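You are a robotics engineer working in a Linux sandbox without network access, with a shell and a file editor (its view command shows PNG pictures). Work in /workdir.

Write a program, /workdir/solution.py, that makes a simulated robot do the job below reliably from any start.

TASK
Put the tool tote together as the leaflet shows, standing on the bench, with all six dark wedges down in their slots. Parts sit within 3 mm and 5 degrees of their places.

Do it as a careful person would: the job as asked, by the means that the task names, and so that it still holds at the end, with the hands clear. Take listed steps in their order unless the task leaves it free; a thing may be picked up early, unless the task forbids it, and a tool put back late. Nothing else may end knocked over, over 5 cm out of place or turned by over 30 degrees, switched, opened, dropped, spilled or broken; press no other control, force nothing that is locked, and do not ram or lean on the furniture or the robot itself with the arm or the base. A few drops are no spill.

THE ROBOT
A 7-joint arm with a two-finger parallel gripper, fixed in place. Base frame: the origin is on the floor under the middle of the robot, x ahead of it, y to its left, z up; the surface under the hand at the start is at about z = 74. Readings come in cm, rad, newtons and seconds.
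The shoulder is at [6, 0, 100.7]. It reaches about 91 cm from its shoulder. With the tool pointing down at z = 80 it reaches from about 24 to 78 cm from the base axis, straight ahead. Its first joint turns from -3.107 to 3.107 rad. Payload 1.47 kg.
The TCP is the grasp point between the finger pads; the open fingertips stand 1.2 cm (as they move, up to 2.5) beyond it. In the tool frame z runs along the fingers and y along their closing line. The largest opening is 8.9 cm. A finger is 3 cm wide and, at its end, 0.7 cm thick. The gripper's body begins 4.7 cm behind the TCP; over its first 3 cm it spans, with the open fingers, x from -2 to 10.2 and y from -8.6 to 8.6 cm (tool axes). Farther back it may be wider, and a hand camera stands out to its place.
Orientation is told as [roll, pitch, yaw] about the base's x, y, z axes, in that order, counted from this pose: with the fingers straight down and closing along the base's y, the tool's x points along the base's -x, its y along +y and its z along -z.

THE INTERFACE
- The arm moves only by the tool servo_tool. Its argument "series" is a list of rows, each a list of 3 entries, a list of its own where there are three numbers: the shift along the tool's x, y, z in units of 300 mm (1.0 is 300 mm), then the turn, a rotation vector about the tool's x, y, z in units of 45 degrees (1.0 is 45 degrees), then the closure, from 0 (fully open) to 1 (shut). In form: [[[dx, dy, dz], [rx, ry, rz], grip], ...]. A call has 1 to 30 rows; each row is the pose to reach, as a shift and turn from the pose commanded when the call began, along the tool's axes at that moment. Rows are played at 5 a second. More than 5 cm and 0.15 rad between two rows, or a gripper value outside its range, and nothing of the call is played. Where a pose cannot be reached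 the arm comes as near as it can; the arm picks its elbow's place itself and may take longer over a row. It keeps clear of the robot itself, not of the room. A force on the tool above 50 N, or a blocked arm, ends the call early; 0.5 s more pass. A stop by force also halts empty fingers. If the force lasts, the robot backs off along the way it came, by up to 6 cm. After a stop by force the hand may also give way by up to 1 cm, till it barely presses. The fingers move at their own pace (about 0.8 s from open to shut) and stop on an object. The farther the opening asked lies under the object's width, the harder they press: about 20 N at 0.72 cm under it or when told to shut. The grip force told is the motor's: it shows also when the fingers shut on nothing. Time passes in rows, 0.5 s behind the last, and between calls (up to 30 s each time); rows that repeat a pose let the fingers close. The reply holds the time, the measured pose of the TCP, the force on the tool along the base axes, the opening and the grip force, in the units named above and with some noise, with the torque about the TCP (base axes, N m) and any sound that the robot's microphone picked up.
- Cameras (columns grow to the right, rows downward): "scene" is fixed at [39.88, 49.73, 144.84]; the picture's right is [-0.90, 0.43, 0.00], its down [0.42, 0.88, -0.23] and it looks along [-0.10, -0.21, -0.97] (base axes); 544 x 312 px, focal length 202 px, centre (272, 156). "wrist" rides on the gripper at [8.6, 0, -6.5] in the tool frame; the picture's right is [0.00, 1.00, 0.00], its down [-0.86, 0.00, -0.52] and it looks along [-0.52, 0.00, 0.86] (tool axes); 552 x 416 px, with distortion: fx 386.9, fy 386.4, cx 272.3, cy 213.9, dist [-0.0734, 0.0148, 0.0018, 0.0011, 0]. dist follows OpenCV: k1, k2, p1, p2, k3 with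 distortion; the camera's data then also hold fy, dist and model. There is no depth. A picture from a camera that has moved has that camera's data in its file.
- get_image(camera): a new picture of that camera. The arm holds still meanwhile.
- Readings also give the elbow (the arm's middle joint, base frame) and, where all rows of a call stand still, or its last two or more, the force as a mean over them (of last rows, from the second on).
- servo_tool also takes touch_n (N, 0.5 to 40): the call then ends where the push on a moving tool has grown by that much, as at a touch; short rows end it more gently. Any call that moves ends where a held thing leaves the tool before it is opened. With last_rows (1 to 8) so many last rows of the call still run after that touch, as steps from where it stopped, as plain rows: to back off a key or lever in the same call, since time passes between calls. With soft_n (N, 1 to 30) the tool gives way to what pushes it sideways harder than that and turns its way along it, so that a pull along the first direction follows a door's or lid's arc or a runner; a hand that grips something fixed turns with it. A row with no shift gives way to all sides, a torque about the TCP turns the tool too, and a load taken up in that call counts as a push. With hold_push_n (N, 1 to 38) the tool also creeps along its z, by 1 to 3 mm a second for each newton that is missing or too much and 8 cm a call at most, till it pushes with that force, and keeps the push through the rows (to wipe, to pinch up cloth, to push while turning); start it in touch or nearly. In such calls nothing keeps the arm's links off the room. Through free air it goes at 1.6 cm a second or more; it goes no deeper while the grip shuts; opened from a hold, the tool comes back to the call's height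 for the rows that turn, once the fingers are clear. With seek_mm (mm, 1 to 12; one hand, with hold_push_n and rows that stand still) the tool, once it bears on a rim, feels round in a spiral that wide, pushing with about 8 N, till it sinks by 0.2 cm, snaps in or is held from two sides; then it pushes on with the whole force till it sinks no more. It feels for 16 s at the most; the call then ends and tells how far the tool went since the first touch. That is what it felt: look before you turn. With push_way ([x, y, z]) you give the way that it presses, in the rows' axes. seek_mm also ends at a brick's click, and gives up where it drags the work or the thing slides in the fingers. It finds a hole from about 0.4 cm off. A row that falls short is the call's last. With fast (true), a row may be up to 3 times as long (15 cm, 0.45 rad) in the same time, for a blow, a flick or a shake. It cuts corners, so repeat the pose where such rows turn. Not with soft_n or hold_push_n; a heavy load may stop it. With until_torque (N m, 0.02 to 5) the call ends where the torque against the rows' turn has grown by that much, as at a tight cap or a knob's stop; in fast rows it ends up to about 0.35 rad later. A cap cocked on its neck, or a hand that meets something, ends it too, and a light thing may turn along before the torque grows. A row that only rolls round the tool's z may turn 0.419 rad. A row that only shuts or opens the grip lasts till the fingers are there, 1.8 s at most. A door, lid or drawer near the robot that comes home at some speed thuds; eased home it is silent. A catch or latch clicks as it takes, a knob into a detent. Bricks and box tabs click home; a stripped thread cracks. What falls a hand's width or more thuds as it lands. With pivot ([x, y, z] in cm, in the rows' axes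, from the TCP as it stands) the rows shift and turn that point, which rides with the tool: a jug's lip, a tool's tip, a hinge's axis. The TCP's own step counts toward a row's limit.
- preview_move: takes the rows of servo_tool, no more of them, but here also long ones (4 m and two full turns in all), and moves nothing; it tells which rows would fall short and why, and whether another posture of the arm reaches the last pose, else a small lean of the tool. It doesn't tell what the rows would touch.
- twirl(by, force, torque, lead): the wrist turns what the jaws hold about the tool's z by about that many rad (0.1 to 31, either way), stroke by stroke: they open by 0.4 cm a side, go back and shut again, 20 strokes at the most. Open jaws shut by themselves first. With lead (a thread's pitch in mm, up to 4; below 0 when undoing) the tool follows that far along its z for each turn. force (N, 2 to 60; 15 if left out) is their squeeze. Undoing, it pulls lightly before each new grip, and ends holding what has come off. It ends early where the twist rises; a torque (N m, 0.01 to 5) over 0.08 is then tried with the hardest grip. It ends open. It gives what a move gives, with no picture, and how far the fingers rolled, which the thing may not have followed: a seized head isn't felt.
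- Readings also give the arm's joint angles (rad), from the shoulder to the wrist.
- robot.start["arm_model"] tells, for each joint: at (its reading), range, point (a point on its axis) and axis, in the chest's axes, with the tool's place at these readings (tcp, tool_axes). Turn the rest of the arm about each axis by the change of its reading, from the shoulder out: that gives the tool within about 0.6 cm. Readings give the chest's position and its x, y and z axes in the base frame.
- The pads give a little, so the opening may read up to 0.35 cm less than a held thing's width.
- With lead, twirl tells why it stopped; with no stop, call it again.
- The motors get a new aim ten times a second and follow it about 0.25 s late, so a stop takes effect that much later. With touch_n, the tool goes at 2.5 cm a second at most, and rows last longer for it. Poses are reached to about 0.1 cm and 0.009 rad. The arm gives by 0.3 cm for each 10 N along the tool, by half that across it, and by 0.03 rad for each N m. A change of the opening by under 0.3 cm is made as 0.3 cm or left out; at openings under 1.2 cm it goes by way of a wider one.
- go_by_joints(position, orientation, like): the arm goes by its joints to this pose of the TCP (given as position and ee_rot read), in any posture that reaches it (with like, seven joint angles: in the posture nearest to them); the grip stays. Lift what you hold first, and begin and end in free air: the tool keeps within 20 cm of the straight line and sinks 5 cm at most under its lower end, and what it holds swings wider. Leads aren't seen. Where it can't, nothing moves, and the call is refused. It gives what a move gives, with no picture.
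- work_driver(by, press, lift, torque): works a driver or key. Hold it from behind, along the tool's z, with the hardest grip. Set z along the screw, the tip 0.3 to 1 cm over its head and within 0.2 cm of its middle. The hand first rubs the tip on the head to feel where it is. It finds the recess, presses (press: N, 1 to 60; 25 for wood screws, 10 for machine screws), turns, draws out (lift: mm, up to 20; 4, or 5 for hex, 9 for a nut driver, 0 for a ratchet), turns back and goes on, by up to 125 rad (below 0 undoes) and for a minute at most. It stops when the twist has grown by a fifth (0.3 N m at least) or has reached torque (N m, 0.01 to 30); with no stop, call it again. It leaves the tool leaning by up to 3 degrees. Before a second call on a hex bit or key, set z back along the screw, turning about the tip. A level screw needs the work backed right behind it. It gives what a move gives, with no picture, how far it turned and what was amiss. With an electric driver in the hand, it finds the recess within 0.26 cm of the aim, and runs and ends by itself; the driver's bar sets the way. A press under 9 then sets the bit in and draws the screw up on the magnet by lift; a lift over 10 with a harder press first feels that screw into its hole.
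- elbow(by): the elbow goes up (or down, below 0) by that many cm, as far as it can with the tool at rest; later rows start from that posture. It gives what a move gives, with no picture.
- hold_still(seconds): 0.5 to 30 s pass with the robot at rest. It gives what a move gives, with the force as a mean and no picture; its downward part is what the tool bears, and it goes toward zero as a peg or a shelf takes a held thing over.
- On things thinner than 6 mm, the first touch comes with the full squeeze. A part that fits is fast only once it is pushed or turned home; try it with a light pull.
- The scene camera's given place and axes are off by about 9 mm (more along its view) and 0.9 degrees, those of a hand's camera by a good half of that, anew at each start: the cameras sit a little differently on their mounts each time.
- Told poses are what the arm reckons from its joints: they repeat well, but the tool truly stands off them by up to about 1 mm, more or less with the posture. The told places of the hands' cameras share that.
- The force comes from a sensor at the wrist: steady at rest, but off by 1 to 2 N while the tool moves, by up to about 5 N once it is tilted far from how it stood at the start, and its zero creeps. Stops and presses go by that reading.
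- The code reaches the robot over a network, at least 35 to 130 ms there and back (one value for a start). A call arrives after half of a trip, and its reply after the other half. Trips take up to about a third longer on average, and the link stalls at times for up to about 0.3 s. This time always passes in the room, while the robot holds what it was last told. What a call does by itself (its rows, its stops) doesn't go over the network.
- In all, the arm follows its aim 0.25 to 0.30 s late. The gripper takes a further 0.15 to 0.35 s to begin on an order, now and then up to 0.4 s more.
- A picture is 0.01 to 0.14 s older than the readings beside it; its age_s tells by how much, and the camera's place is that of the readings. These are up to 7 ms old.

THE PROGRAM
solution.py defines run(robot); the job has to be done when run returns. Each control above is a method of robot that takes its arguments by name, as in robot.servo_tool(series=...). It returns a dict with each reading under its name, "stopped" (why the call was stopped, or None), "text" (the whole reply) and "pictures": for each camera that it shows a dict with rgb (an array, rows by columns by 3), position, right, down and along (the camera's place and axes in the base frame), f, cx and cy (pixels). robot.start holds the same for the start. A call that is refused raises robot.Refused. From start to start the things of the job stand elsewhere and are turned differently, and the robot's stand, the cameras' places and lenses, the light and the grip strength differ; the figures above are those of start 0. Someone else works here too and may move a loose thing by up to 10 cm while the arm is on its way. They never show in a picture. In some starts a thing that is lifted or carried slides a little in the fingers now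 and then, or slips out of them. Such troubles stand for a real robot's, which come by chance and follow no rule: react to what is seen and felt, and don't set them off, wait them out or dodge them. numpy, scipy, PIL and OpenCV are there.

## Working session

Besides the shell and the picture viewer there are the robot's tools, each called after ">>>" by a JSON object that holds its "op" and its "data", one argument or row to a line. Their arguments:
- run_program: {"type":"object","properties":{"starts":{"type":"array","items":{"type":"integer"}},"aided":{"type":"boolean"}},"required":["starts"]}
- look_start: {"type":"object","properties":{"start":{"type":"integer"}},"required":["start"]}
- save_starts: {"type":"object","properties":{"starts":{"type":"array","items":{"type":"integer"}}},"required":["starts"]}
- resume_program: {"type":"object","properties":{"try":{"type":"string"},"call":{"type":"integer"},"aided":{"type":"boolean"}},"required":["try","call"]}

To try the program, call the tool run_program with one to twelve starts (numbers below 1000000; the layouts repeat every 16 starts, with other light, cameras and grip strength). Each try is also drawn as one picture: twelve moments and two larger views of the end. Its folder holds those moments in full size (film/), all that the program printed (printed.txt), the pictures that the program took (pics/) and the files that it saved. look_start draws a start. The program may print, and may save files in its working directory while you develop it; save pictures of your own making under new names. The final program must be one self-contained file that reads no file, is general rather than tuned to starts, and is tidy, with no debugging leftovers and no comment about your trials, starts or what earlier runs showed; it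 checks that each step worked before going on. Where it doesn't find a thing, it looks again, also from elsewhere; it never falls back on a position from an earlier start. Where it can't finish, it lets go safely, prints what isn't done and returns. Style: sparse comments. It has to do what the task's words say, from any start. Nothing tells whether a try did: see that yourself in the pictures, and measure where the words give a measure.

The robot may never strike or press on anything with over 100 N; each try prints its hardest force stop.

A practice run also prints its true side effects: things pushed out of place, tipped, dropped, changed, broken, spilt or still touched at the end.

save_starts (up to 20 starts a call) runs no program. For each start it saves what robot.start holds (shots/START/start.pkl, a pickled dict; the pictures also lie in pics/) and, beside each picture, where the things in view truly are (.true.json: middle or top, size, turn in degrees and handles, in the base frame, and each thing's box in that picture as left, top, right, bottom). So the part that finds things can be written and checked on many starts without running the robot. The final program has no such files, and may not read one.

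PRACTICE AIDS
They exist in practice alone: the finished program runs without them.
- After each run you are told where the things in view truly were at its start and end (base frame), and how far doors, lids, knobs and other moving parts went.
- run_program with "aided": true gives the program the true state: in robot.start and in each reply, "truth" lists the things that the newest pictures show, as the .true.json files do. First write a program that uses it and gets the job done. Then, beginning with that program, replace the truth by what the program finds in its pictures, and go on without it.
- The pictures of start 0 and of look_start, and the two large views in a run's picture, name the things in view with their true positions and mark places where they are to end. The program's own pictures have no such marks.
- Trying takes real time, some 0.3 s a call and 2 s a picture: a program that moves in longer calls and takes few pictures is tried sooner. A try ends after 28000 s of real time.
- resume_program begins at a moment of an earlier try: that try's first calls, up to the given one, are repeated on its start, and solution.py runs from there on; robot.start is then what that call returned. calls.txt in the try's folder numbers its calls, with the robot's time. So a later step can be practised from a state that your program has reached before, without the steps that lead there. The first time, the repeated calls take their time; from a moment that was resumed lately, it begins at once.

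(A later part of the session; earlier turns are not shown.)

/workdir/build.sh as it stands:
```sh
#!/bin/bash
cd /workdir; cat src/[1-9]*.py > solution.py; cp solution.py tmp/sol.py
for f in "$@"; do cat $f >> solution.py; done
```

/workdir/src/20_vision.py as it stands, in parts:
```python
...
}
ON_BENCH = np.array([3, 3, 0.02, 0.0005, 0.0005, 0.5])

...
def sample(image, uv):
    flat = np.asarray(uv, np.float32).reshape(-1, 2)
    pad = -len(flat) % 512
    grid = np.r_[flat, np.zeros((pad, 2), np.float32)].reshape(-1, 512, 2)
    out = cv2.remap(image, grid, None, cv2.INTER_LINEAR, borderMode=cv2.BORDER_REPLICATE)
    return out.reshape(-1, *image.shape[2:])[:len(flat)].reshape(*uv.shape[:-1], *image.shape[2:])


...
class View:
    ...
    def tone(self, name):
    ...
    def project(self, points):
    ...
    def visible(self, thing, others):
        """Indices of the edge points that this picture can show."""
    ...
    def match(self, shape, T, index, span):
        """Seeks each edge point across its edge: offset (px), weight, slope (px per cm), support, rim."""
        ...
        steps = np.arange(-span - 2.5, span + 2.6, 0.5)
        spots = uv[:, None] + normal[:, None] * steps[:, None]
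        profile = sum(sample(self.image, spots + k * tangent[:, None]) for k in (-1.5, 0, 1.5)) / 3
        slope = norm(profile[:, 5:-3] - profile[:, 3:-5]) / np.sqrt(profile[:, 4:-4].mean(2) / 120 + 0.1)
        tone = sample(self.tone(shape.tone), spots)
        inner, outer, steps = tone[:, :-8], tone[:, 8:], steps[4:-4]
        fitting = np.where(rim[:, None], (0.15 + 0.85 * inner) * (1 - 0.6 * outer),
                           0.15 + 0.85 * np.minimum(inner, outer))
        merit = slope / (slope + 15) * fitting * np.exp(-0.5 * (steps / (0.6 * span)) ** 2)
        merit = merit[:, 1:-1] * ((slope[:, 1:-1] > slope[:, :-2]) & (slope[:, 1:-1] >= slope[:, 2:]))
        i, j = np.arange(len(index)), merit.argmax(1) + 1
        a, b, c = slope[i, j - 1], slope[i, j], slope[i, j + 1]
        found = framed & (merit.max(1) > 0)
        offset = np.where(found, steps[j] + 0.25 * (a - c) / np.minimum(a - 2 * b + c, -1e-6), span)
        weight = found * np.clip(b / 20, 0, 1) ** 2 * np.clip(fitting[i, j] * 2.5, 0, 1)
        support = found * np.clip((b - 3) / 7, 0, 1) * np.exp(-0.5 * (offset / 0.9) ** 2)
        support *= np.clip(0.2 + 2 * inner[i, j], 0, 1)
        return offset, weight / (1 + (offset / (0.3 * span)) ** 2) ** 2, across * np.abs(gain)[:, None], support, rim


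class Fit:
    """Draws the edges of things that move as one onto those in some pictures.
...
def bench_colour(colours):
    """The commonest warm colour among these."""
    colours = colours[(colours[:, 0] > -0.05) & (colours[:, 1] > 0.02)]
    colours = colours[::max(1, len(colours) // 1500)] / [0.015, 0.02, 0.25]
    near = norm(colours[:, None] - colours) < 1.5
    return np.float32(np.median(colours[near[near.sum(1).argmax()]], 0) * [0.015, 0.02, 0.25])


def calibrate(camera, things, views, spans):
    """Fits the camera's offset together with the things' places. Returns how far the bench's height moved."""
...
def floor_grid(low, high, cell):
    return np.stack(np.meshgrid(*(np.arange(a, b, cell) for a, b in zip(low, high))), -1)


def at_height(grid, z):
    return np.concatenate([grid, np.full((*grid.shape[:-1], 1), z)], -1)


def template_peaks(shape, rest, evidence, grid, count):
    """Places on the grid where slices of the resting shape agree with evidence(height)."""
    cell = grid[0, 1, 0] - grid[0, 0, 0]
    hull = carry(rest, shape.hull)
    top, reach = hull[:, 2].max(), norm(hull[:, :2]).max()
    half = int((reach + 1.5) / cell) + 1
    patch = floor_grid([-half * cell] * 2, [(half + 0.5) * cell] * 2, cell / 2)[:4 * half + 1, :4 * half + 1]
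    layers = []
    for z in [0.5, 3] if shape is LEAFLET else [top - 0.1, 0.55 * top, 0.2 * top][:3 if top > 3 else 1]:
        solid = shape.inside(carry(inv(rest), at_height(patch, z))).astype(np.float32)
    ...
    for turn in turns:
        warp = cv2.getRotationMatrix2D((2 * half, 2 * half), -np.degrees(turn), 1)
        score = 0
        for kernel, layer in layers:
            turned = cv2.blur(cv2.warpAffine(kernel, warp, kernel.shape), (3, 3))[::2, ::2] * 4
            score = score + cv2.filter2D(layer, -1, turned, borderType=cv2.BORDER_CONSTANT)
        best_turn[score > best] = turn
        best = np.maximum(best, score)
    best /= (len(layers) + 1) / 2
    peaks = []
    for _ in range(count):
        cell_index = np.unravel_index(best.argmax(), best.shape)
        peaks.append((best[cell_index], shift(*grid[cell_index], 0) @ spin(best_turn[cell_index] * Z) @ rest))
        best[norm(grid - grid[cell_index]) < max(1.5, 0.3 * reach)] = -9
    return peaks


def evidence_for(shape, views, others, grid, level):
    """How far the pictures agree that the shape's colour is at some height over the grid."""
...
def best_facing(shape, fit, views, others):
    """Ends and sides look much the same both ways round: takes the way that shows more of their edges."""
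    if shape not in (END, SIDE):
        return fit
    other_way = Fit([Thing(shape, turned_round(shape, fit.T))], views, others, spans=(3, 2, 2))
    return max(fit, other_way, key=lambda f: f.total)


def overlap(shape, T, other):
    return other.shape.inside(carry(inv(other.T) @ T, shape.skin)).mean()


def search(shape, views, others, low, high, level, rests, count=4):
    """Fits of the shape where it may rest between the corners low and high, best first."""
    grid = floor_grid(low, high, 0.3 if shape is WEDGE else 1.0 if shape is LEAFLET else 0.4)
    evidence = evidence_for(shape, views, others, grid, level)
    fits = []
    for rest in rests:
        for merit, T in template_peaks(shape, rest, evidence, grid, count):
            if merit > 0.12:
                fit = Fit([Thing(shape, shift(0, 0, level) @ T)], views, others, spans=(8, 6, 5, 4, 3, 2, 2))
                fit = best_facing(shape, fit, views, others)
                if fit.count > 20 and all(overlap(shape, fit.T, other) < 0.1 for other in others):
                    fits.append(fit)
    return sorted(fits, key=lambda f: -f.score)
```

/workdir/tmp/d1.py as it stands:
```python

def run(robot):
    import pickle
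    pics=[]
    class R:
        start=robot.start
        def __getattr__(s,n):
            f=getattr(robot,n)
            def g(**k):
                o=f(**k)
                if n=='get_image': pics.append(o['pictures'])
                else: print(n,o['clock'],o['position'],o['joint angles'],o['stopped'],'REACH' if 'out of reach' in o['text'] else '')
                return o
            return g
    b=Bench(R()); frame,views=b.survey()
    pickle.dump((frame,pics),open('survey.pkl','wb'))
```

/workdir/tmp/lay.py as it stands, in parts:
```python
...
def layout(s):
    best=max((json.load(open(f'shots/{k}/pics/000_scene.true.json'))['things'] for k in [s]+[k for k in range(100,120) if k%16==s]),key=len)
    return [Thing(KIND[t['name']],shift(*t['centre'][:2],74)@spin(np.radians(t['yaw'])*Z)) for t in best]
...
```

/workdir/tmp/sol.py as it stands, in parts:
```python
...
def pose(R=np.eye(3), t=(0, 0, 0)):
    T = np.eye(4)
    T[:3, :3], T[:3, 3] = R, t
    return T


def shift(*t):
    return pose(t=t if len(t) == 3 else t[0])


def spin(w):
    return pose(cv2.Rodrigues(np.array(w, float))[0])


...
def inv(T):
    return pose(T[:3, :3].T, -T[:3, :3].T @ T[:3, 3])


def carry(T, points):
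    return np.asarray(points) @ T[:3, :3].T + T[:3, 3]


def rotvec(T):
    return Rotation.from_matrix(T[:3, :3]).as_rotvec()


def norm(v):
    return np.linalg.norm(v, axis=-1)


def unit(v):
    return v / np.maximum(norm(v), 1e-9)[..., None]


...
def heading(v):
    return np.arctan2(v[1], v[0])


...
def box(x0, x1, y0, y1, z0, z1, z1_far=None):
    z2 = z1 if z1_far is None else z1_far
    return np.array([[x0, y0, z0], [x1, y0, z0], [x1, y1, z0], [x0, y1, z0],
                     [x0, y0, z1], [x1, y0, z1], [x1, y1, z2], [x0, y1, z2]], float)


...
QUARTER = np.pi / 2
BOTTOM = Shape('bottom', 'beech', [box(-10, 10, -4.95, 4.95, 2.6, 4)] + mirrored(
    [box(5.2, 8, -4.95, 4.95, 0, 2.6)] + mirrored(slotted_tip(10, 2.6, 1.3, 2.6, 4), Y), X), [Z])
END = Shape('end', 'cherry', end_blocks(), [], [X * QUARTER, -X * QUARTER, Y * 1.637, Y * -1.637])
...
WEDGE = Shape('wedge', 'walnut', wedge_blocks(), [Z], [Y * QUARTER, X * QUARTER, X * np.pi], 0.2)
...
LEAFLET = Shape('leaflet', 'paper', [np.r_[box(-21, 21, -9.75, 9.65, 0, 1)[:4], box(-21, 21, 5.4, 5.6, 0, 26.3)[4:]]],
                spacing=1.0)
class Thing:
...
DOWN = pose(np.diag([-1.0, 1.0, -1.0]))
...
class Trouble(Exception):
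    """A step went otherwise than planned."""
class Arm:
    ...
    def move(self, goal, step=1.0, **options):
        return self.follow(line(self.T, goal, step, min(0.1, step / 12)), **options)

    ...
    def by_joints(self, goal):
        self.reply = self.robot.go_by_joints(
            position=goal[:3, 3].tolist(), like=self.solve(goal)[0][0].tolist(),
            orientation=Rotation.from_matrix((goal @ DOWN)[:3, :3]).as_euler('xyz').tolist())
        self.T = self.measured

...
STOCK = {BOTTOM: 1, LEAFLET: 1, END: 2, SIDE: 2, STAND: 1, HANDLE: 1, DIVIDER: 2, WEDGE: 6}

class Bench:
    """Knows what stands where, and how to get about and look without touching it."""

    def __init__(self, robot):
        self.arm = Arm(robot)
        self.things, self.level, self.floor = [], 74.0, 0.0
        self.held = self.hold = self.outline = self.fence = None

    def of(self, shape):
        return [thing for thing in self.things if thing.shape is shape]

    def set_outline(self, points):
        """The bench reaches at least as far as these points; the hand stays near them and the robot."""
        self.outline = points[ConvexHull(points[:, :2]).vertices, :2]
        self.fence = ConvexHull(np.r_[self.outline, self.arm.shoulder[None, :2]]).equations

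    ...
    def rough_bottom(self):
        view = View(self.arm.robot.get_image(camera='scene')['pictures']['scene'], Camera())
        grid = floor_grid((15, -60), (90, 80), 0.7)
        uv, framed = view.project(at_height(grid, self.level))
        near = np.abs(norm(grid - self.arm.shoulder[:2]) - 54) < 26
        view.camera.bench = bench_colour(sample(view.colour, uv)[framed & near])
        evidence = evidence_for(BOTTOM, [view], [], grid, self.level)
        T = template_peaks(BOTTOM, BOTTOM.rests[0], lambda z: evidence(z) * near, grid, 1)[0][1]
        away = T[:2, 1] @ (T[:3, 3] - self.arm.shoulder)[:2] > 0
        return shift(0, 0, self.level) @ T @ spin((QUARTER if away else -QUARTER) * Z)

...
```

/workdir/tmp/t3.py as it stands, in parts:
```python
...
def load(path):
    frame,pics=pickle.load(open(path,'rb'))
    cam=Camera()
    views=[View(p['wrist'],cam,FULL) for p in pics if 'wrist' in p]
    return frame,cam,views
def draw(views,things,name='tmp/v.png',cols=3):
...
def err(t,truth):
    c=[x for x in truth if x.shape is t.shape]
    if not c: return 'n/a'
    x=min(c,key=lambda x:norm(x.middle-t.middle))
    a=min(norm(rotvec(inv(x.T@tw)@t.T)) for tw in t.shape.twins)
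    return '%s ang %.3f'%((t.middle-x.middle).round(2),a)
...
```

View /workdir/tmp/v.png

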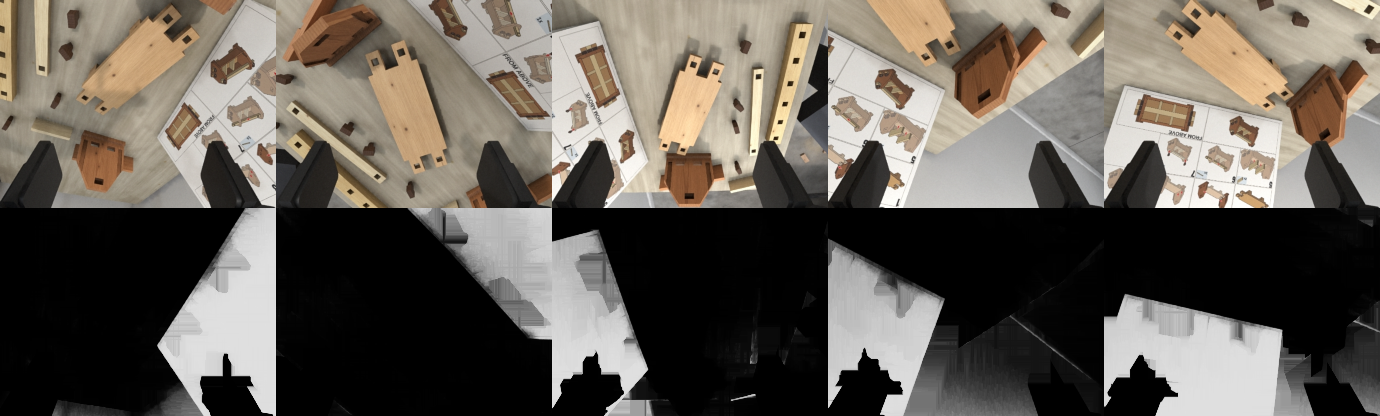

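```bash
cd /workdir && python3 - <<'E'
p='src/20_vision.py'; s=open(p).read()
s=s.replace('''def template_peaks(shape, rest, evidence, grid, count):
    """Places on the grid where''','''def template_peaks(shape, rest, evidence, grid, allowed, count):
    """Allowed places on the grid where''')
s=s.replace("""    best /= (len(layers) + 1) / 2
""","""    best *= allowed * 2 / (len(layers) + 1)
""")
a=s.index("def search(")
s=s[:a]+'''def search(shape, views, others, spot, radius, rests, count=3):
    """Fits of the shape where it may rest within radius of a spot and at its height, best first."""
    reach = radius + min(shape.radius + 2, 24)
    grid = floor_grid(spot[:2] - reach, spot[:2] + reach, 0.3 if shape is WEDGE else 0.8 if shape is LEAFLET else 0.4)
    evidence = functools.lru_cache(None)(evidence_for(shape, views, others, grid, spot[2]))
    fits = []
    for rest in rests:
        for merit, T in template_peaks(shape, rest, evidence, grid, norm(grid - spot[:2]) < radius, count):
            if merit > 0.12:
                fit = Fit([Thing(shape, shift(spot[2] * Z) @ T)], views, others, spans=(8, 6, 5, 4, 3, 2, 2))
                fit = best_facing(shape, fit, views, others)
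                if fit.count > 20 and all(overlap(shape, fit.T, other) < 0.1 for other in others):
                    fits.append(fit)
    return sorted(fits, key=lambda f: -f.score)
'''
open(p,'w').write(s)
p='src/40_bench.py'; s=open(p).read()
s=s.replace("lambda z: evidence(z) * near, grid, 1)[0][1]","evidence, grid, near, 1)[0][1]")
a=s.index("        away = T[:2, 1]")
s=s[:a]+'''        return self.facing(shift(0, 0, self.level) @ T)

    def facing(self, T):
        """The bottom's pose, turned so that x points away from the robot."""
        away = T[:2, 1] @ (T[:3, 3] - self.arm.shoulder)[:2] > 0
        return T @ spin((QUARTER if away else -QUARTER) * Z)

    def tour(self, frame, stops):
        self.set_outline(carry(frame, box(-14, 14, -30, 28, 0, 0)))
        return [view for u, v, azimuth, slant in stops
                for view in self.view(carry(frame, [u, v, 0]), 42, heading(frame[:, 0]) + azimuth, slant)]

    def find_bottom(self, frame, views):
        grid = carry(frame, at_height(floor_grid((-15, -30), (15, 30), 1.0), 0))
        colours = [sample(view.colour, uv)[framed] for view in views for uv, framed in [view.project(grid)]]
        self.arm.camera.bench = bench_colour(np.concatenate(colours))
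        for fit in search(BOTTOM, views, [], frame[:3, 3], 35, BOTTOM.rests):
            bottom = Thing(BOTTOM, fit.T)
            self.arm.camera.offset = np.eye(4)
            rise = calibrate(self.arm.camera, [bottom], views, (16, 14, 12, 10, 8, 6, 5, 4, 3, 2))
            if Fit([bottom], views, [], spans=(2, 2)).score > 0.55:
                self.level += rise
                return bottom
        self.arm.camera.offset = np.eye(4)

    def take_stock(self, frame, views, all_rests):
        for shape, number in STOCK.items():
            missing = number - len(self.of(shape))
            spot, radius = ((26, 0, 0), 22) if shape is LEAFLET else ((0, -5, 0), 62)
            rests = shape.rests if all_rests else shape.rests[:1]
            for fit in search(shape, views, self.things, carry(frame, spot), radius, rests, missing + 2) if missing else []:
                if (len(self.of(shape)) < number and fit.score > (0.3 if shape is LEAFLET else 0.62)
                        and all(overlap(shape, fit.T, other) < 0.1 for other in self.things)):
                    self.things.append(Thing(shape, fit.T))
        return [shape.name for shape, number in STOCK.items() if len(self.of(shape)) < number]

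    def survey(self):
        arm, bottom, views = self.arm, None, []
        self.floor = 27
        arm.move(shift(0, 0, max(0, self.level + 33 - arm.T[2, 3])) @ arm.T, 2)
        for _ in range(3):
            frame = self.rough_bottom()
            outward = unit((frame[:3, 3] - arm.shoulder) * [1, 1, 0])
            arm.by_joints(shift(*(arm.shoulder + 42 * outward)[:2], self.level + 35)
                          @ spin((heading(outward) - 0.9) * Z) @ DOWN)
            views += self.tour(frame, FIRST_TOUR)
            bottom = self.find_bottom(frame, views)
            if bottom:
                break
        else:
            raise Trouble('the bottom is not to be seen')
        self.things = [bottom]
        frame = self.facing(bottom.T)
        for later, stops in enumerate(([], SECOND_TOUR, THIRD_TOUR)):
            views += self.tour(frame, stops)
            if not self.take_stock(frame, views, later == 2):
                break
        parts = [thing for thing in self.things if thing.shape is not LEAFLET]
        self.level += calibrate(arm.camera, parts, views, (4, 3, 2, 2))
        self.set_outline(np.concatenate([carry(thing.T, thing.shape.hull) for thing in self.things]))
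        self.floor = 0
'''
s=s.replace('''

class Bench:''','''
# Spots to look at (ahead of the bottom and to its left), with the view's azimuth and slant.
FIRST_TOUR = [(10, -10, -0.8, 0.8), (4, -32, -1.1, 0.55), (-8, -28, -2.2, 0.32), (0, 0, -1.9, 0.55), (-6, 0, 3.1, 0.1),
              (0, 0, 1.9, 0.55), (-8, 28, 2.2, 0.32), (4, 30, 1.1, 0.55), (10, 10, 0.8, 0.8)]
SECOND_TOUR = [(-18, 30, 2.4, 0.55), (-20, -5, 3.1, 0.32), (-10, -45, -1.9, 0.55), (18, -35, -0.8, 0.8)]
THIRD_TOUR = [(5, -48, -1.2, 0.8), (22, -20, -0.6, 0.55), (20, 25, 0.8, 0.55), (-5, 40, 1.6, 0.55), (0, 0, 2.4, 0.1)]


class Bench:''')
open(p,'w').write(s)
E
./build.sh tmp/d1.py; cat > tmp/t6.py <<'E'
# offline survey from stored pictures
from sol import *
from lay import layout
from t3 import load,draw,err
import glob,pickle,sys,time
TR={2:(70.5,60.1,-51),4:(61.1,57.5,-38),8:(77.5,49.4,-40),9:(77.9,-10.4,-91),12:(55.6,58.6,-37)}
class Rb: pass
def offline(p):
    s=int(p.split('start')[1].split('/')[0])
    r=Rb(); r.start=pickle.load(open(f'shots/{s%16}/start.pkl','rb'))
    b=Bench(r); frame,cam,views=load(p); b.arm.camera=cam
    bottom=b.find_bottom(frame,views); b.things=[bottom]
    miss=b.take_stock(b.facing(bottom.T),views,False)
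    b.level+=calibrate(cam,[t for t in b.things if t.shape is not LEAFLET],views,(4,3,2,2))
    return s,b,views,miss
if __name__=='__main__':
  for p in sorted(glob.glob('runs/01[45]_*/survey.pkl')):
    t0=time.time(); s,b,views,miss=offline(p); truth=layout(s)
    bad=[]
    for t in b.things:
        c=[x for x in truth if x.shape is t.shape]
        if not c or t.shape is LEAFLET: continue
        x=min(c,key=lambda x:norm(x.middle-t.middle)); a=min(norm(rotvec(inv(x.T@tw)@t.T)) for tw in t.shape.twins)
        if norm((x.middle-t.middle)[:2])>.2 or a>.05: bad.append((t.shape.name,err(t,truth)))
    sc=sorted((round(Fit([t],views,b.things,spans=(2,2)).score,2),t.shape.name) for t in b.things)
    L=b.of(LEAFLET)
    print(s,round(b.level,2),miss,bad,[(float(a),n) for a,n in sc[:4]],L and (L[0].T[:2,3].round(1),round(np.degrees(heading(L[0].T[:3,0])))),TR.get(s),round(time.time()-t0))
E
python3 tmp/t6.py
```

```text
0 74.02 ['end', 'side'] [] [(0.38, 'leaflet'), (0.76, 'divider'), (0.76, 'handle bar'), (0.85, 'side')] (array([64.6, 62.8]), -50) None 11
6 73.94 [] [] [(0.44, 'leaflet'), (0.73, 'divider'), (0.82, 'wedge'), (0.83, 'wedge')] (array([74.6, 13.3]), -91) None 12
1 73.93 ['divider'] [('side', '[-0.01  0.04 -0.01] ang 3.136')] [(0.52, 'leaflet'), (0.74, 'side'), (0.8, 'divider'), (0.83, 'handle bar')] (array([76.8, 57.9]), -48) None 12
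10 73.83 [] [] [(0.46, 'leaflet'), (0.74, 'divider'), (0.76, 'divider'), (0.81, 'end')] (array([59.7, 62.4]), -40) None 13
12 73.94 ['handle bar', 'divider'] [('key stand', '[ 4.03 -3.88 -0.06] ang 0.002')] [(0.42, 'leaflet'), (0.63, 'key stand'), (0.75, 'divider'), (0.8, 'bottom')] (array([56. , 58.7]), -38) (55.6, 58.6, -37) 12
2 74.01 ['divider', 'wedge'] [] [(0.53, 'leaflet'), (0.66, 'handle bar'), (0.76, 'divider'), (0.83, 'side')] (array([70.6, 60.4]), -51) (70.5, 60.1, -51) 12
4 73.95 ['end', 'side', 'divider', 'wedge'] [('key stand', '[-3.91  3.98 -0.06] ang 0.000')] [(0.5, 'leaflet'), (0.76, 'key stand'), (0.8, 'divider'), (0.82, 'handle bar')] (array([61.3, 57.8]), -38) (61.1, 57.5, -38) 13
8 73.88 ['handle bar', 'divider'] [('side', '[ 0.05 -0.23 -0.03] ang 0.011'), ('side', '[ 0.19 -0.03 -0.03] ang 3.135'), ('wedge', '[-0.04 -0.08 -0.02] ang 0.081'), ('wedge', '[-0.01 -0.16 -0.02] ang 0.088'), ('wedge', '[ 0.09 -0.02 -0.02] ang 0.061')] [(0.4, 'leaflet'), (0.76, 'wedge'), (0.77, 'end'), (0.78, 'wedge')] (array([79.4, 48.2]), -40) (77.5, 49.4, -40) 13
9 73.93 ['end', 'side', 'divider', 'wedge'] [('wedge', '[-0.09  0.05 -0.06] ang 0.078')] [(0.59, 'leaflet'), (0.77, 'handle bar'), (0.83, 'divider'), (0.85, 'end')] (array([ 78. , -10.5]), -91) (77.9, -10.4, -91) 12
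```

```bash
cd /workdir && cat > tmp/t7.py <<'E'
from t6 import *
import sol
old=sol.template_peaks
def tp(shape,*a):
    p=old(shape,*a)
    if shape.name in sys.argv[2]: print(shape.name,[(round(float(m),2),T[:2,3].round(0).tolist()) for m,T in p])
    return p
sol.template_peaks=tp
olds=sol.search
def se(shape,*a):
    f=olds(shape,*a)
    if shape.name in sys.argv[2]: print('   ->',[(round(float(x.score),2),int(x.count),x.T[:2,3].round(0).tolist()) for x in f])
    return f
sol.search=se
s,b,views,miss=offline(sys.argv[1])
print([(t.shape.name,t.T[:2,3].round(0).tolist()) for t in layout(s) if t.shape.name in sys.argv[2]])
draw(views,b.things)
E
python3 tmp/t7.py runs/014_start0/survey.pkl end,side; python3 tmp/t7.py runs/015_start12/survey.pkl "handle bar,divider,key stand";  python3 tmp/t7.py runs/015_start8/survey.pkl "handle bar,divider,side"
```

```text
end [(0.58, [72.0, 30.0]), (0.52, [37.0, 60.0]), (0.47, [70.0, 28.0]), (0.46, [35.0, 56.0])]
   -> [(0.92, 972, [37.0, 61.0]), (0.44, 1286, [72.0, 30.0]), (0.15, 1293, [70.0, 28.0]), (0.1, 1112, [35.0, 56.0])]
side [(0.58, [68.0, 18.0]), (0.53, [71.0, 20.0]), (0.51, [73.0, 23.0]), (0.49, [77.0, 27.0])]
   -> [(0.84, 984, [69.0, 18.0]), (0.51, 918, [73.0, 23.0]), (0.5, 936, [71.0, 20.0]), (0.25, 755, [77.0, 27.0])]
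[('end', [37.0, 61.0]), ('end', [72.0, 29.0]), ('side', [30.0, 65.0]), ('side', [69.0, 18.0])]
key stand [(0.55, [30.0, 20.0]), (0.45, [33.0, 16.0]), (0.42, [26.0, 23.0])]
   -> [(0.62, 638, [33.0, 15.0]), (0.31, 643, [30.0, 20.0]), (0.22, 604, [26.0, 24.0])]
handle bar [(0.4, [34.0, 31.0]), (0.36, [37.0, 27.0]), (0.32, [32.0, 35.0])]
   -> [(0.44, 1304, [34.0, 31.0]), (0.37, 1289, [37.0, 27.0]), (0.36, 1292, [31.0, 35.0])]
divider [(0.58, [74.0, 3.0]), (0.51, [76.0, 2.0]), (0.46, [72.0, 2.0]), (0.4, [77.0, 2.0])]
   -> [(0.73, 217, [74.0, 2.0]), (0.42, 222, [75.0, 2.0]), (0.37, 208, [72.0, 2.0]), (0.3, 233, [78.0, 2.0])]
[('divider', [22.0, 64.0]), ('divider', [74.0, 2.0]), ('handle bar', [34.0, 31.0]), ('key stand', [29.0, 19.0])]
side [(0.36, [72.0, 13.0]), (0.35, [70.0, 11.0]), (0.34, [67.0, 8.0]), (0.32, [34.0, 59.0])]
   -> [(0.85, 344, [72.0, 13.0]), (0.77, 282, [34.0, 60.0]), (0.45, 433, [70.0, 11.0]), (0.44, 510, [67.0, 8.0])]
handle bar [(0.69, [47.0, 25.0]), (0.6, [49.0, 22.0]), (0.58, [44.0, 28.0])]
   -> [(0.55, 1269, [46.0, 25.0]), (0.38, 1238, [44.0, 28.0]), (0.37, 1202, [49.0, 21.0])]
divider [(0.58, [51.0, 21.0]), (0.57, [49.0, 22.0]), (0.56, [52.0, 19.0]), (0.55, [48.0, 24.0])]
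   -> [(0.33, 597, [48.0, 24.0]), (0.26, 608, [51.0, 21.0]), (0.24, 589, [52.0, 20.0]), (0.22, 622, [49.0, 22.0])]
[('side', [34.0, 60.0]), ('side', [72.0, 13.0]), ('divider', [28.0, 62.0]), ('divider', [71.0, 0.0]), ('handle bar', [46.0, 25.0])]
```

```bash
cd /workdir && python3 - <<'E'
p='src/20_vision.py'; s=open(p).read()
a=s.index("def search(")
s=s[:a]+'''def settle(shape, T, views, others):
    """The best fit near a rough pose. Long things are tried at some places along their length."""
    fit = Fit([Thing(shape, T)], views, others, spans=(8, 6, 5, 4, 3, 2, 2))
    length = fit.T[:3, (shape.high - shape.low)[:3 if abs(T[2, 2]) < 0.5 else 2].argmax()] * [1, 1, 0]
    if fit.score > 0.2 and shape is not WEDGE:
        fit = max([fit] + [Fit([Thing(shape, shift(k * length) @ fit.T)], views, others, spans=(8, 5, 3, 2, 2))
                           for k in (-0.8, 0.8, -1.7, 1.7)], key=lambda f: f.score)
    return best_facing(shape, fit, views, others)


def search(shape, views, others, spot, radius, rests, count=3):
    """Fits of the shape where it may rest within radius of a spot and at its height, best first."""
    reach = radius + min(shape.radius + 2, 24)
    grid = floor_grid(spot[:2] - reach, spot[:2] + reach, 0.3 if shape is WEDGE else 0.8 if shape is LEAFLET else 0.4)
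    evidence = functools.lru_cache(None)(evidence_for(shape, views, others, grid, spot[2]))
    allowed, fits = norm(grid - spot[:2]) < radius, []
    peaks = [peak for rest in rests for peak in template_peaks(shape, rest, evidence, grid, allowed, count)]
    for merit, T in sorted(peaks, key=lambda peak: -peak[0]):
        if merit > 0.12:
            fit = settle(shape, shift(spot[2] * Z) @ T, views, others)
            if fit.count > 20 and all(overlap(shape, fit.T, other) < 0.1 for other in others):
                fits.append(fit)
                if fit.score > 0.8 and len(rests) == 1:
                    break
    return sorted(fits, key=lambda f: -f.score)
'''
s=s.replace("""        best[norm(grid - grid[cell_index]) < max(1.5, 0.3 * reach)] = -9""","""        best[norm(grid - grid[cell_index]) < max(1.5, 0.4 * reach)] = -9""")
open(p,'w').write(s)
p='src/40_bench.py'; s=open(p).read()
a=s.index("        for shape, number in STOCK.items():\n            missing"); b=s.index("        return [shape.name for")
s=s[:a]+'''        for shape, number in STOCK.items():
            spot, radius = ((26, 0, 0), 22) if shape is LEAFLET else ((0, -5, 0), 62)
            while len(self.of(shape)) < number:
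                fits = search(shape, views, self.things, carry(frame, spot), radius, shape.rests[:None if all_rests else 1], 5)
                if not fits or fits[0].score < (0.3 if shape is LEAFLET else 0.62):
                    break
                self.things.append(Thing(shape, fits[0].T))
'''+s[b:]
open(p,'w').write(s)
E
./build.sh tmp/d1.py; python3 tmp/t6.py
```

```text
0 74.02 ['end'] [] [(0.5, 'leaflet'), (0.76, 'divider'), (0.76, 'handle bar'), (0.85, 'side')] (array([65.1, 62.6]), -51) None 31Traceback (most recent call last):
  File "/workdir/tmp/t6.py", line 18, in <module>
    t0=time.time(); s,b,views,miss=offline(p); truth=layout(s)
                                   ~~~~~~~^^^
  File "/workdir/tmp/t6.py", line 13, in offline
    miss=b.take_stock(b.facing(bottom.T),views,False)
                               ^^^^^^^^
AttributeError: 'NoneType' object has no attribute 'T'
```

```bash
cd /workdir && python3 tmp/t7.py runs/014_start6/survey.pkl bottom 2>&1 | head -3; python3 tmp/t7.py runs/014_start0/survey.pkl end; python3 - <<'E'
import sys; sys.path.insert(0,'tmp')
from t6 import *
frame,cam,views=load('runs/014_start0/survey.pkl')
cam.bench=np.float32([0.08016249,0.13129029,5.0052786]); cam.offset=shift(.459,.07,.311)@spin([-0.01051236,-0.0120552,-0.00039896])
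e=[t for t in layout(0) if t.shape is END][1]
for d in ((0,0,0),(.4,0,0),(-.4,0,0),(0,.8,0),(0,-.8,0),(.8,0,0),(-.8,0,0)):
  for flip in (0,1):
    T=e.T@shift(*d)@spin(flip*np.pi*Z)
    f=Fit([Thing(END,T)],views,[],spans=(8,6,5,4,3,2,2)); g=best_facing(END,f,views,[])
    print(d,flip,round(f.score,2),(inv(e.T)@f.T)[:2,3].round(2),round(g.score,2))
E
```

```text
bottom [(0.64, [47.0, 5.0]), (0.47, [48.0, 11.0]), (0.47, [47.0, -1.0])]
   -> [(0.26, 2362, [47.0, 5.0]), (0.11, 2249, [48.0, 11.0]), (0.11, 2218, [47.0, -0.0])]
Traceback (most recent call last):
end [(0.58, [72.0, 30.0]), (0.52, [37.0, 60.0]), (0.46, [35.0, 56.0]), (0.44, [69.0, 28.0]), (0.43, [40.0, 59.0])]
   -> [(0.92, 972, [37.0, 61.0]), (0.44, 1286, [72.0, 30.0])]
end [(0.58, [72.0, 30.0]), (0.44, [69.0, 28.0]), (0.39, [74.0, 31.0]), (0.37, [67.0, 27.0]), (0.29, [65.0, 24.0])]
   -> [(0.44, 1286, [72.0, 30.0]), (0.27, 1217, [73.0, 30.0]), (0.15, 1212, [69.0, 28.0]), (0.1, 1580, [67.0, 27.0]), (0.09, 1578, [65.0, 24.0])]
[('end', [37.0, 61.0]), ('end', [72.0, 29.0])]
(0, 0, 0) 0 0.89 [ 0.12 -0.09] 0.89
(0, 0, 0) 1 0.81 [ 0.12 -0.09] 0.89
(0.4, 0, 0) 0 0.89 [ 0.12 -0.09] 0.89
(0.4, 0, 0) 1 0.81 [ 0.12 -0.09] 0.89
(-0.4, 0, 0) 0 0.39 [-0.2  -0.19] 0.39
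(-0.4, 0, 0) 1 0.4 [-0.29 -0.16] 0.36
(0, 0.8, 0) 0 0.44 [0.13 0.93] 0.44
(0, 0.8, 0) 1 0.46 [0.13 0.75] 0.46
(0, -0.8, 0) 0 0.52 [ 0.08 -0.61] 0.52
(0, -0.8, 0) 1 0.45 [ 0.11 -0.71] 0.49
(0.8, 0, 0) 0 0.46 [ 0.41 -0.05] 0.46
(0.8, 0, 0) 1 0.49 [ 0.37 -0.06] 0.52
(-0.8, 0, 0) 0 0.24 [-0.81 -0.11] 0.24
(-0.8, 0, 0) 1 0.24 [-0.82 -0.11] 0.25
```

```bash
cd /workdir && python3 - <<'E'
p='src/20_vision.py'; s=open(p).read()
a=s.index("def settle("); b=s.index("def search(")
s=s[:a]+s[b:]
s=s.replace("""            fit = settle(shape, shift(spot[2] * Z) @ T, views, others)
""","""            fit = best_facing(shape, Fit([Thing(shape, shift(spot[2] * Z) @ T)], views, others, spans=WIDE), views, others)
""")
s=s.replace("ON_BENCH = np.array","WIDE = (20, 16, 12, 9, 7, 5, 4, 3, 2, 2)\nON_BENCH = np.array")
s=s.replace("""        merit = slope / (slope + 15)""","""        if span > 6:  # from afar only the outline can be told from other edges
            fitting = rim[:, None] * inner * np.clip(inner - outer, 0, 1)
        merit = slope / (slope + 15)""")
s=s.replace("(offset / (0.3 * span))","(offset / ((0.7 if span > 6 else 0.3) * span))")
open(p,'w').write(s)
p='src/40_bench.py'; s=open(p).read()
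s=s.replace("(16, 14, 12, 10, 8, 6, 5, 4, 3, 2)","WIDE")
open(p,'w').write(s)
E
./build.sh tmp/d1.py; python3 tmp/t6.py
```

```text
0 74.08 [] [] [(0.39, 'leaflet'), (0.75, 'handle bar'), (0.76, 'divider'), (0.87, 'divider')] (array([64.8, 62.9]), -51) None 23
6 73.93 [] [] [(0.43, 'leaflet'), (0.73, 'divider'), (0.82, 'wedge'), (0.83, 'wedge')] (array([74.7, 13.3]), -91) None 20
1 73.88 ['divider'] [] [(0.52, 'leaflet'), (0.8, 'divider'), (0.83, 'handle bar'), (0.86, 'key stand')] (array([76.8, 57.9]), -48) None 20
10 73.84 [] [] [(0.48, 'leaflet'), (0.74, 'divider'), (0.76, 'divider'), (0.82, 'end')] (array([60. , 62.1]), -40) None 21
12 73.94 ['handle bar', 'divider'] [] [(0.47, 'leaflet'), (0.75, 'divider'), (0.8, 'bottom'), (0.81, 'wedge')] (array([55.8, 58.9]), -37) (55.6, 58.6, -37) 20
2 74.03 ['divider', 'wedge'] [] [(0.45, 'leaflet'), (0.67, 'handle bar'), (0.75, 'divider'), (0.83, 'wedge')] (array([70.7, 60.3]), -51) (70.5, 60.1, -51) 21
4 73.93 ['wedge'] [] [(0.52, 'leaflet'), (0.7, 'divider'), (0.8, 'divider'), (0.82, 'handle bar')] (array([61.3, 57.8]), -38) (61.1, 57.5, -38) 22
8 73.88 ['handle bar', 'divider'] [('side', '[ 0.04 -0.23 -0.03] ang 0.011'), ('side', '[ 0.65 -0.42 -0.01] ang 3.073'), ('wedge', '[-0.04 -0.08 -0.02] ang 0.081'), ('wedge', '[ 0.09 -0.02 -0.02] ang 0.058'), ('wedge', '[-0.01 -0.16 -0.02] ang 0.088')] [(0.5, 'leaflet'), (0.67, 'side'), (0.76, 'wedge'), (0.77, 'end')] (array([77.8, 49.5]), -40) (77.5, 49.4, -40) 24
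9 73.99 ['wedge'] [('wedge', '[-0.09  0.02 -0.05] ang 0.077')] [(0.69, 'leaflet'), (0.77, 'handle bar'), (0.79, 'divider'), (0.84, 'divider')] (array([ 78.1, -10.6]), -91) (77.9, -10.4, -91) 21
```

```bash
cd /workdir && python3 tmp/t7.py runs/015_start12/survey.pkl "handle bar,divider";  python3 tmp/t7.py runs/015_start8/survey.pkl "handle bar,side"
```

```text
handle bar [(0.4, [34.0, 31.0]), (0.35, [38.0, 26.0]), (0.3, [31.0, 36.0]), (0.3, [73.0, 2.0]), (0.29, [79.0, 2.0])]
   -> [(0.56, 1308, [34.0, 31.0]), (0.38, 1311, [31.0, 35.0]), (0.36, 1291, [37.0, 27.0]), (0.18, 428, [70.0, 2.0]), (0.15, 481, [81.0, 1.0])]
divider [(0.58, [74.0, 3.0]), (0.47, [76.0, 2.0]), (0.43, [72.0, 3.0]), (0.37, [41.0, 46.0]), (0.35, [40.0, 24.0])]
   -> [(0.73, 217, [74.0, 2.0]), (0.73, 217, [74.0, 2.0]), (0.73, 217, [74.0, 2.0]), (0.28, 549, [40.0, 25.0])]
divider [(0.37, [41.0, 46.0]), (0.35, [40.0, 24.0]), (0.34, [22.0, 63.0]), (0.33, [38.0, 26.0]), (0.33, [35.0, 31.0])]
   -> [(0.51, 226, [23.0, 63.0]), (0.28, 549, [40.0, 25.0]), (0.27, 573, [38.0, 27.0]), (0.17, 579, [33.0, 33.0])]
[('divider', [22.0, 64.0]), ('divider', [74.0, 2.0]), ('handle bar', [34.0, 31.0])]
side [(0.36, [72.0, 13.0]), (0.35, [68.0, 10.0]), (0.32, [34.0, 59.0]), (0.29, [65.0, 7.0]), (0.26, [39.0, 65.0])]
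   -> [(0.85, 347, [72.0, 13.0])]
side [(0.32, [34.0, 59.0]), (0.26, [39.0, 65.0]), (0.18, [41.0, 69.0]), (0.17, [40.0, 73.0]), (0.16, [40.0, 60.0])]
   -> [(0.66, 261, [35.0, 59.0]), (0.17, 349, [38.0, 64.0]), (0.14, 483, [41.0, 69.0]), (0.07, 517, [41.0, 69.0])]
handle bar [(0.69, [47.0, 25.0]), (0.55, [51.0, 20.0]), (0.55, [43.0, 29.0]), (0.4, [54.0, 16.0]), (0.38, [39.0, 34.0])]
   -> [(0.55, 1268, [46.0, 25.0]), (0.43, 1231, [48.0, 23.0]), (0.38, 1236, [43.0, 28.0]), (0.33, 1124, [52.0, 18.0]), (0.29, 1211, [39.0, 33.0])]
[('side', [34.0, 60.0]), ('side', [72.0, 13.0]), ('handle bar', [46.0, 25.0])]
```

View /workdir/tmp/v.png

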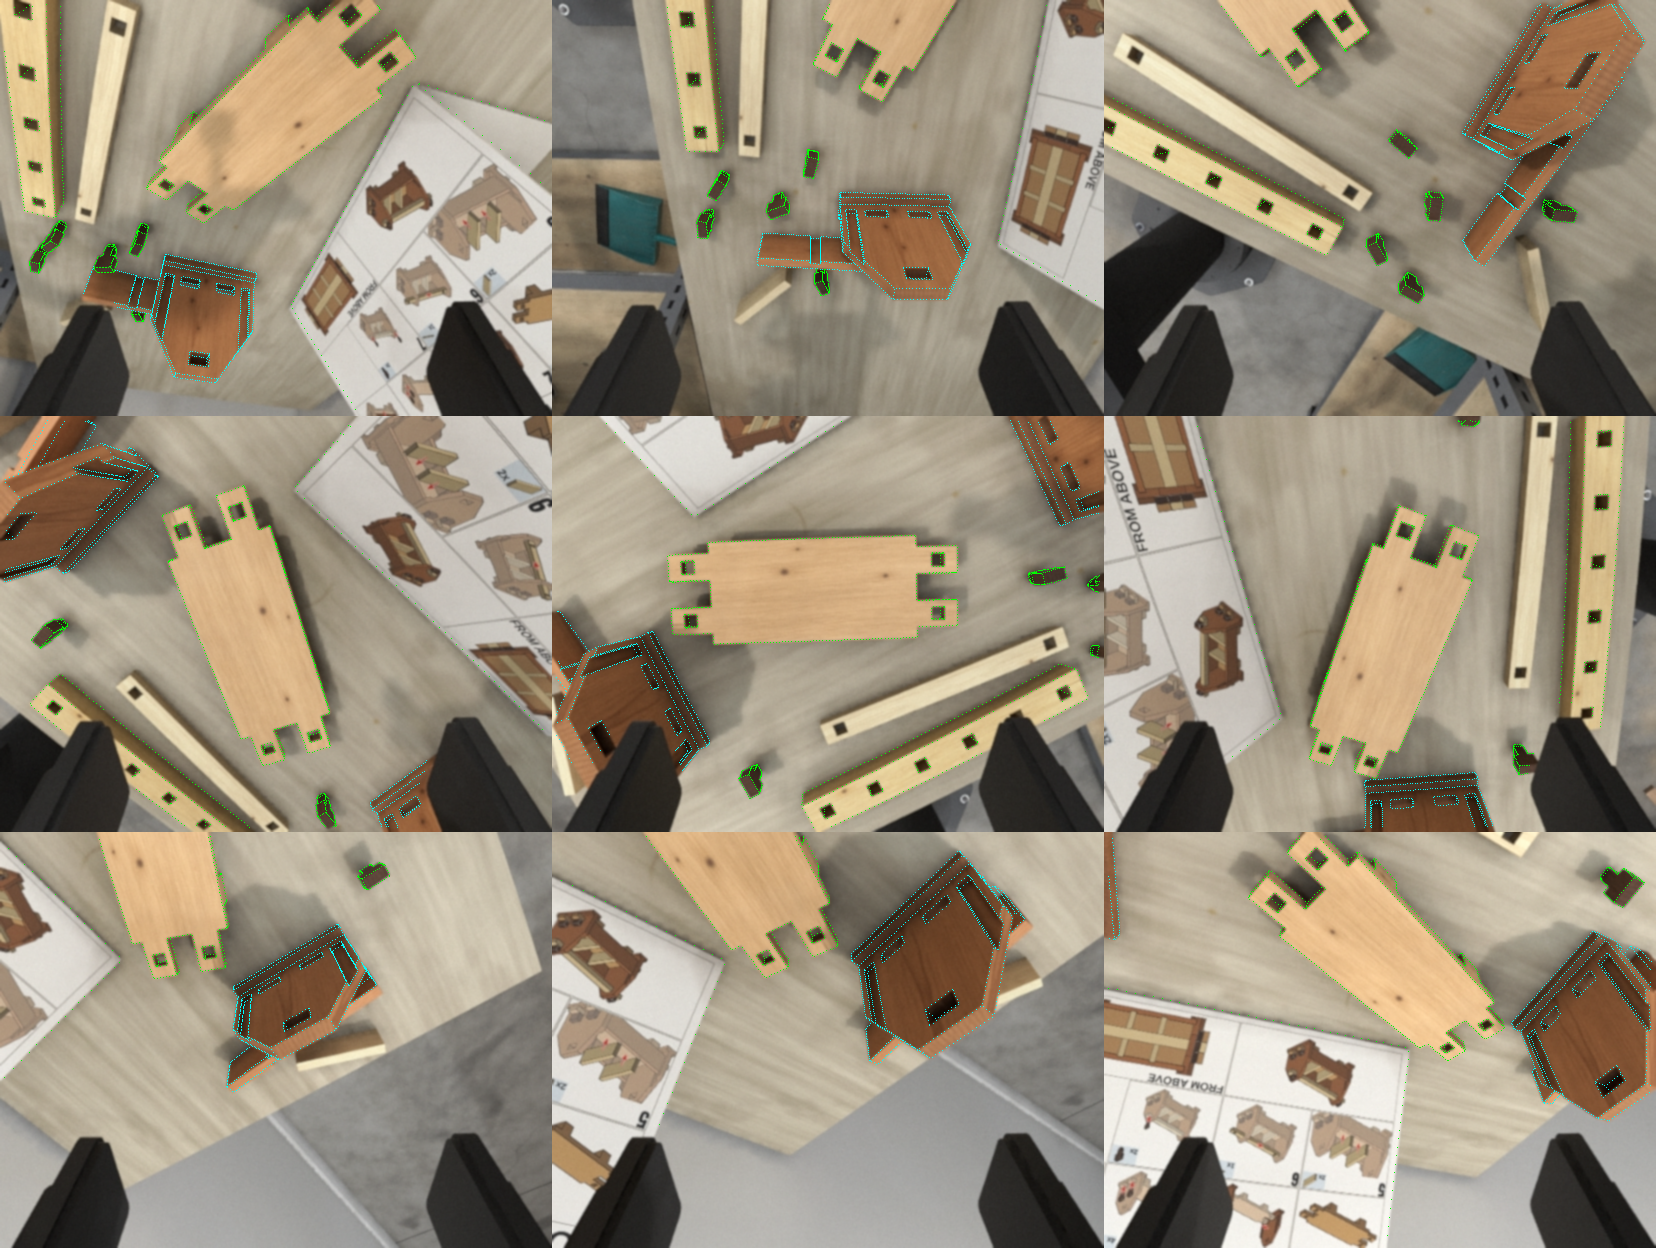

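```bash
cd /workdir && sed -i 's/else 0.62)/else 0.45)/' src/40_bench.py && ./build.sh tmp/d1.py && cat > tmp/t8.py <<'E'
from t6 import *
s,b,views,miss=offline(sys.argv[1]); truth=layout(s)
t=[t for t in b.things if t.shape.name==sys.argv[2]][int(sys.argv[3])]; print(err(t,truth))
ims=[]
for k in map(int,sys.argv[4:]):
    v=views[k]; i=v.visible(t,b.things); off,w,sl,sup,rim=v.match(t.shape,t.T,i,2)
    uv=v.project(carry(t.T,t.shape.edges[i]))[0]
    im=cv2.resize(v.image[...,::-1].astype(np.uint8),None,fx=3,fy=3,interpolation=cv2.INTER_CUBIC)
    tn=cv2.resize(cv2.cvtColor((v.tone(t.shape.tone)*255).astype(np.uint8),8),None,fx=3,fy=3)
    for p,q,r in zip(uv,sup,rim):
        if r: cv2.circle(im,tuple((p*3+1).round().astype(int)),1,(0,int(255*q),int(255*(1-q))),-1)
    c=(uv.mean(0)*3).astype(int); x=np.clip(c[0]-400,0,im.shape[1]-800); y=np.clip(c[1]-200,0,im.shape[0]-400)
    ims.append(np.hstack([im[y:y+400,x:x+800],tn[y:y+400,x:x+800]]))
cv2.imwrite('tmp/v.png',np.vstack(ims))
E
python3 tmp/t8.py runs/015_start12/survey.pkl "handle bar" 0 3 4
```

```text
[ 0.11 -0.02 -0.07] ang 0.005
```

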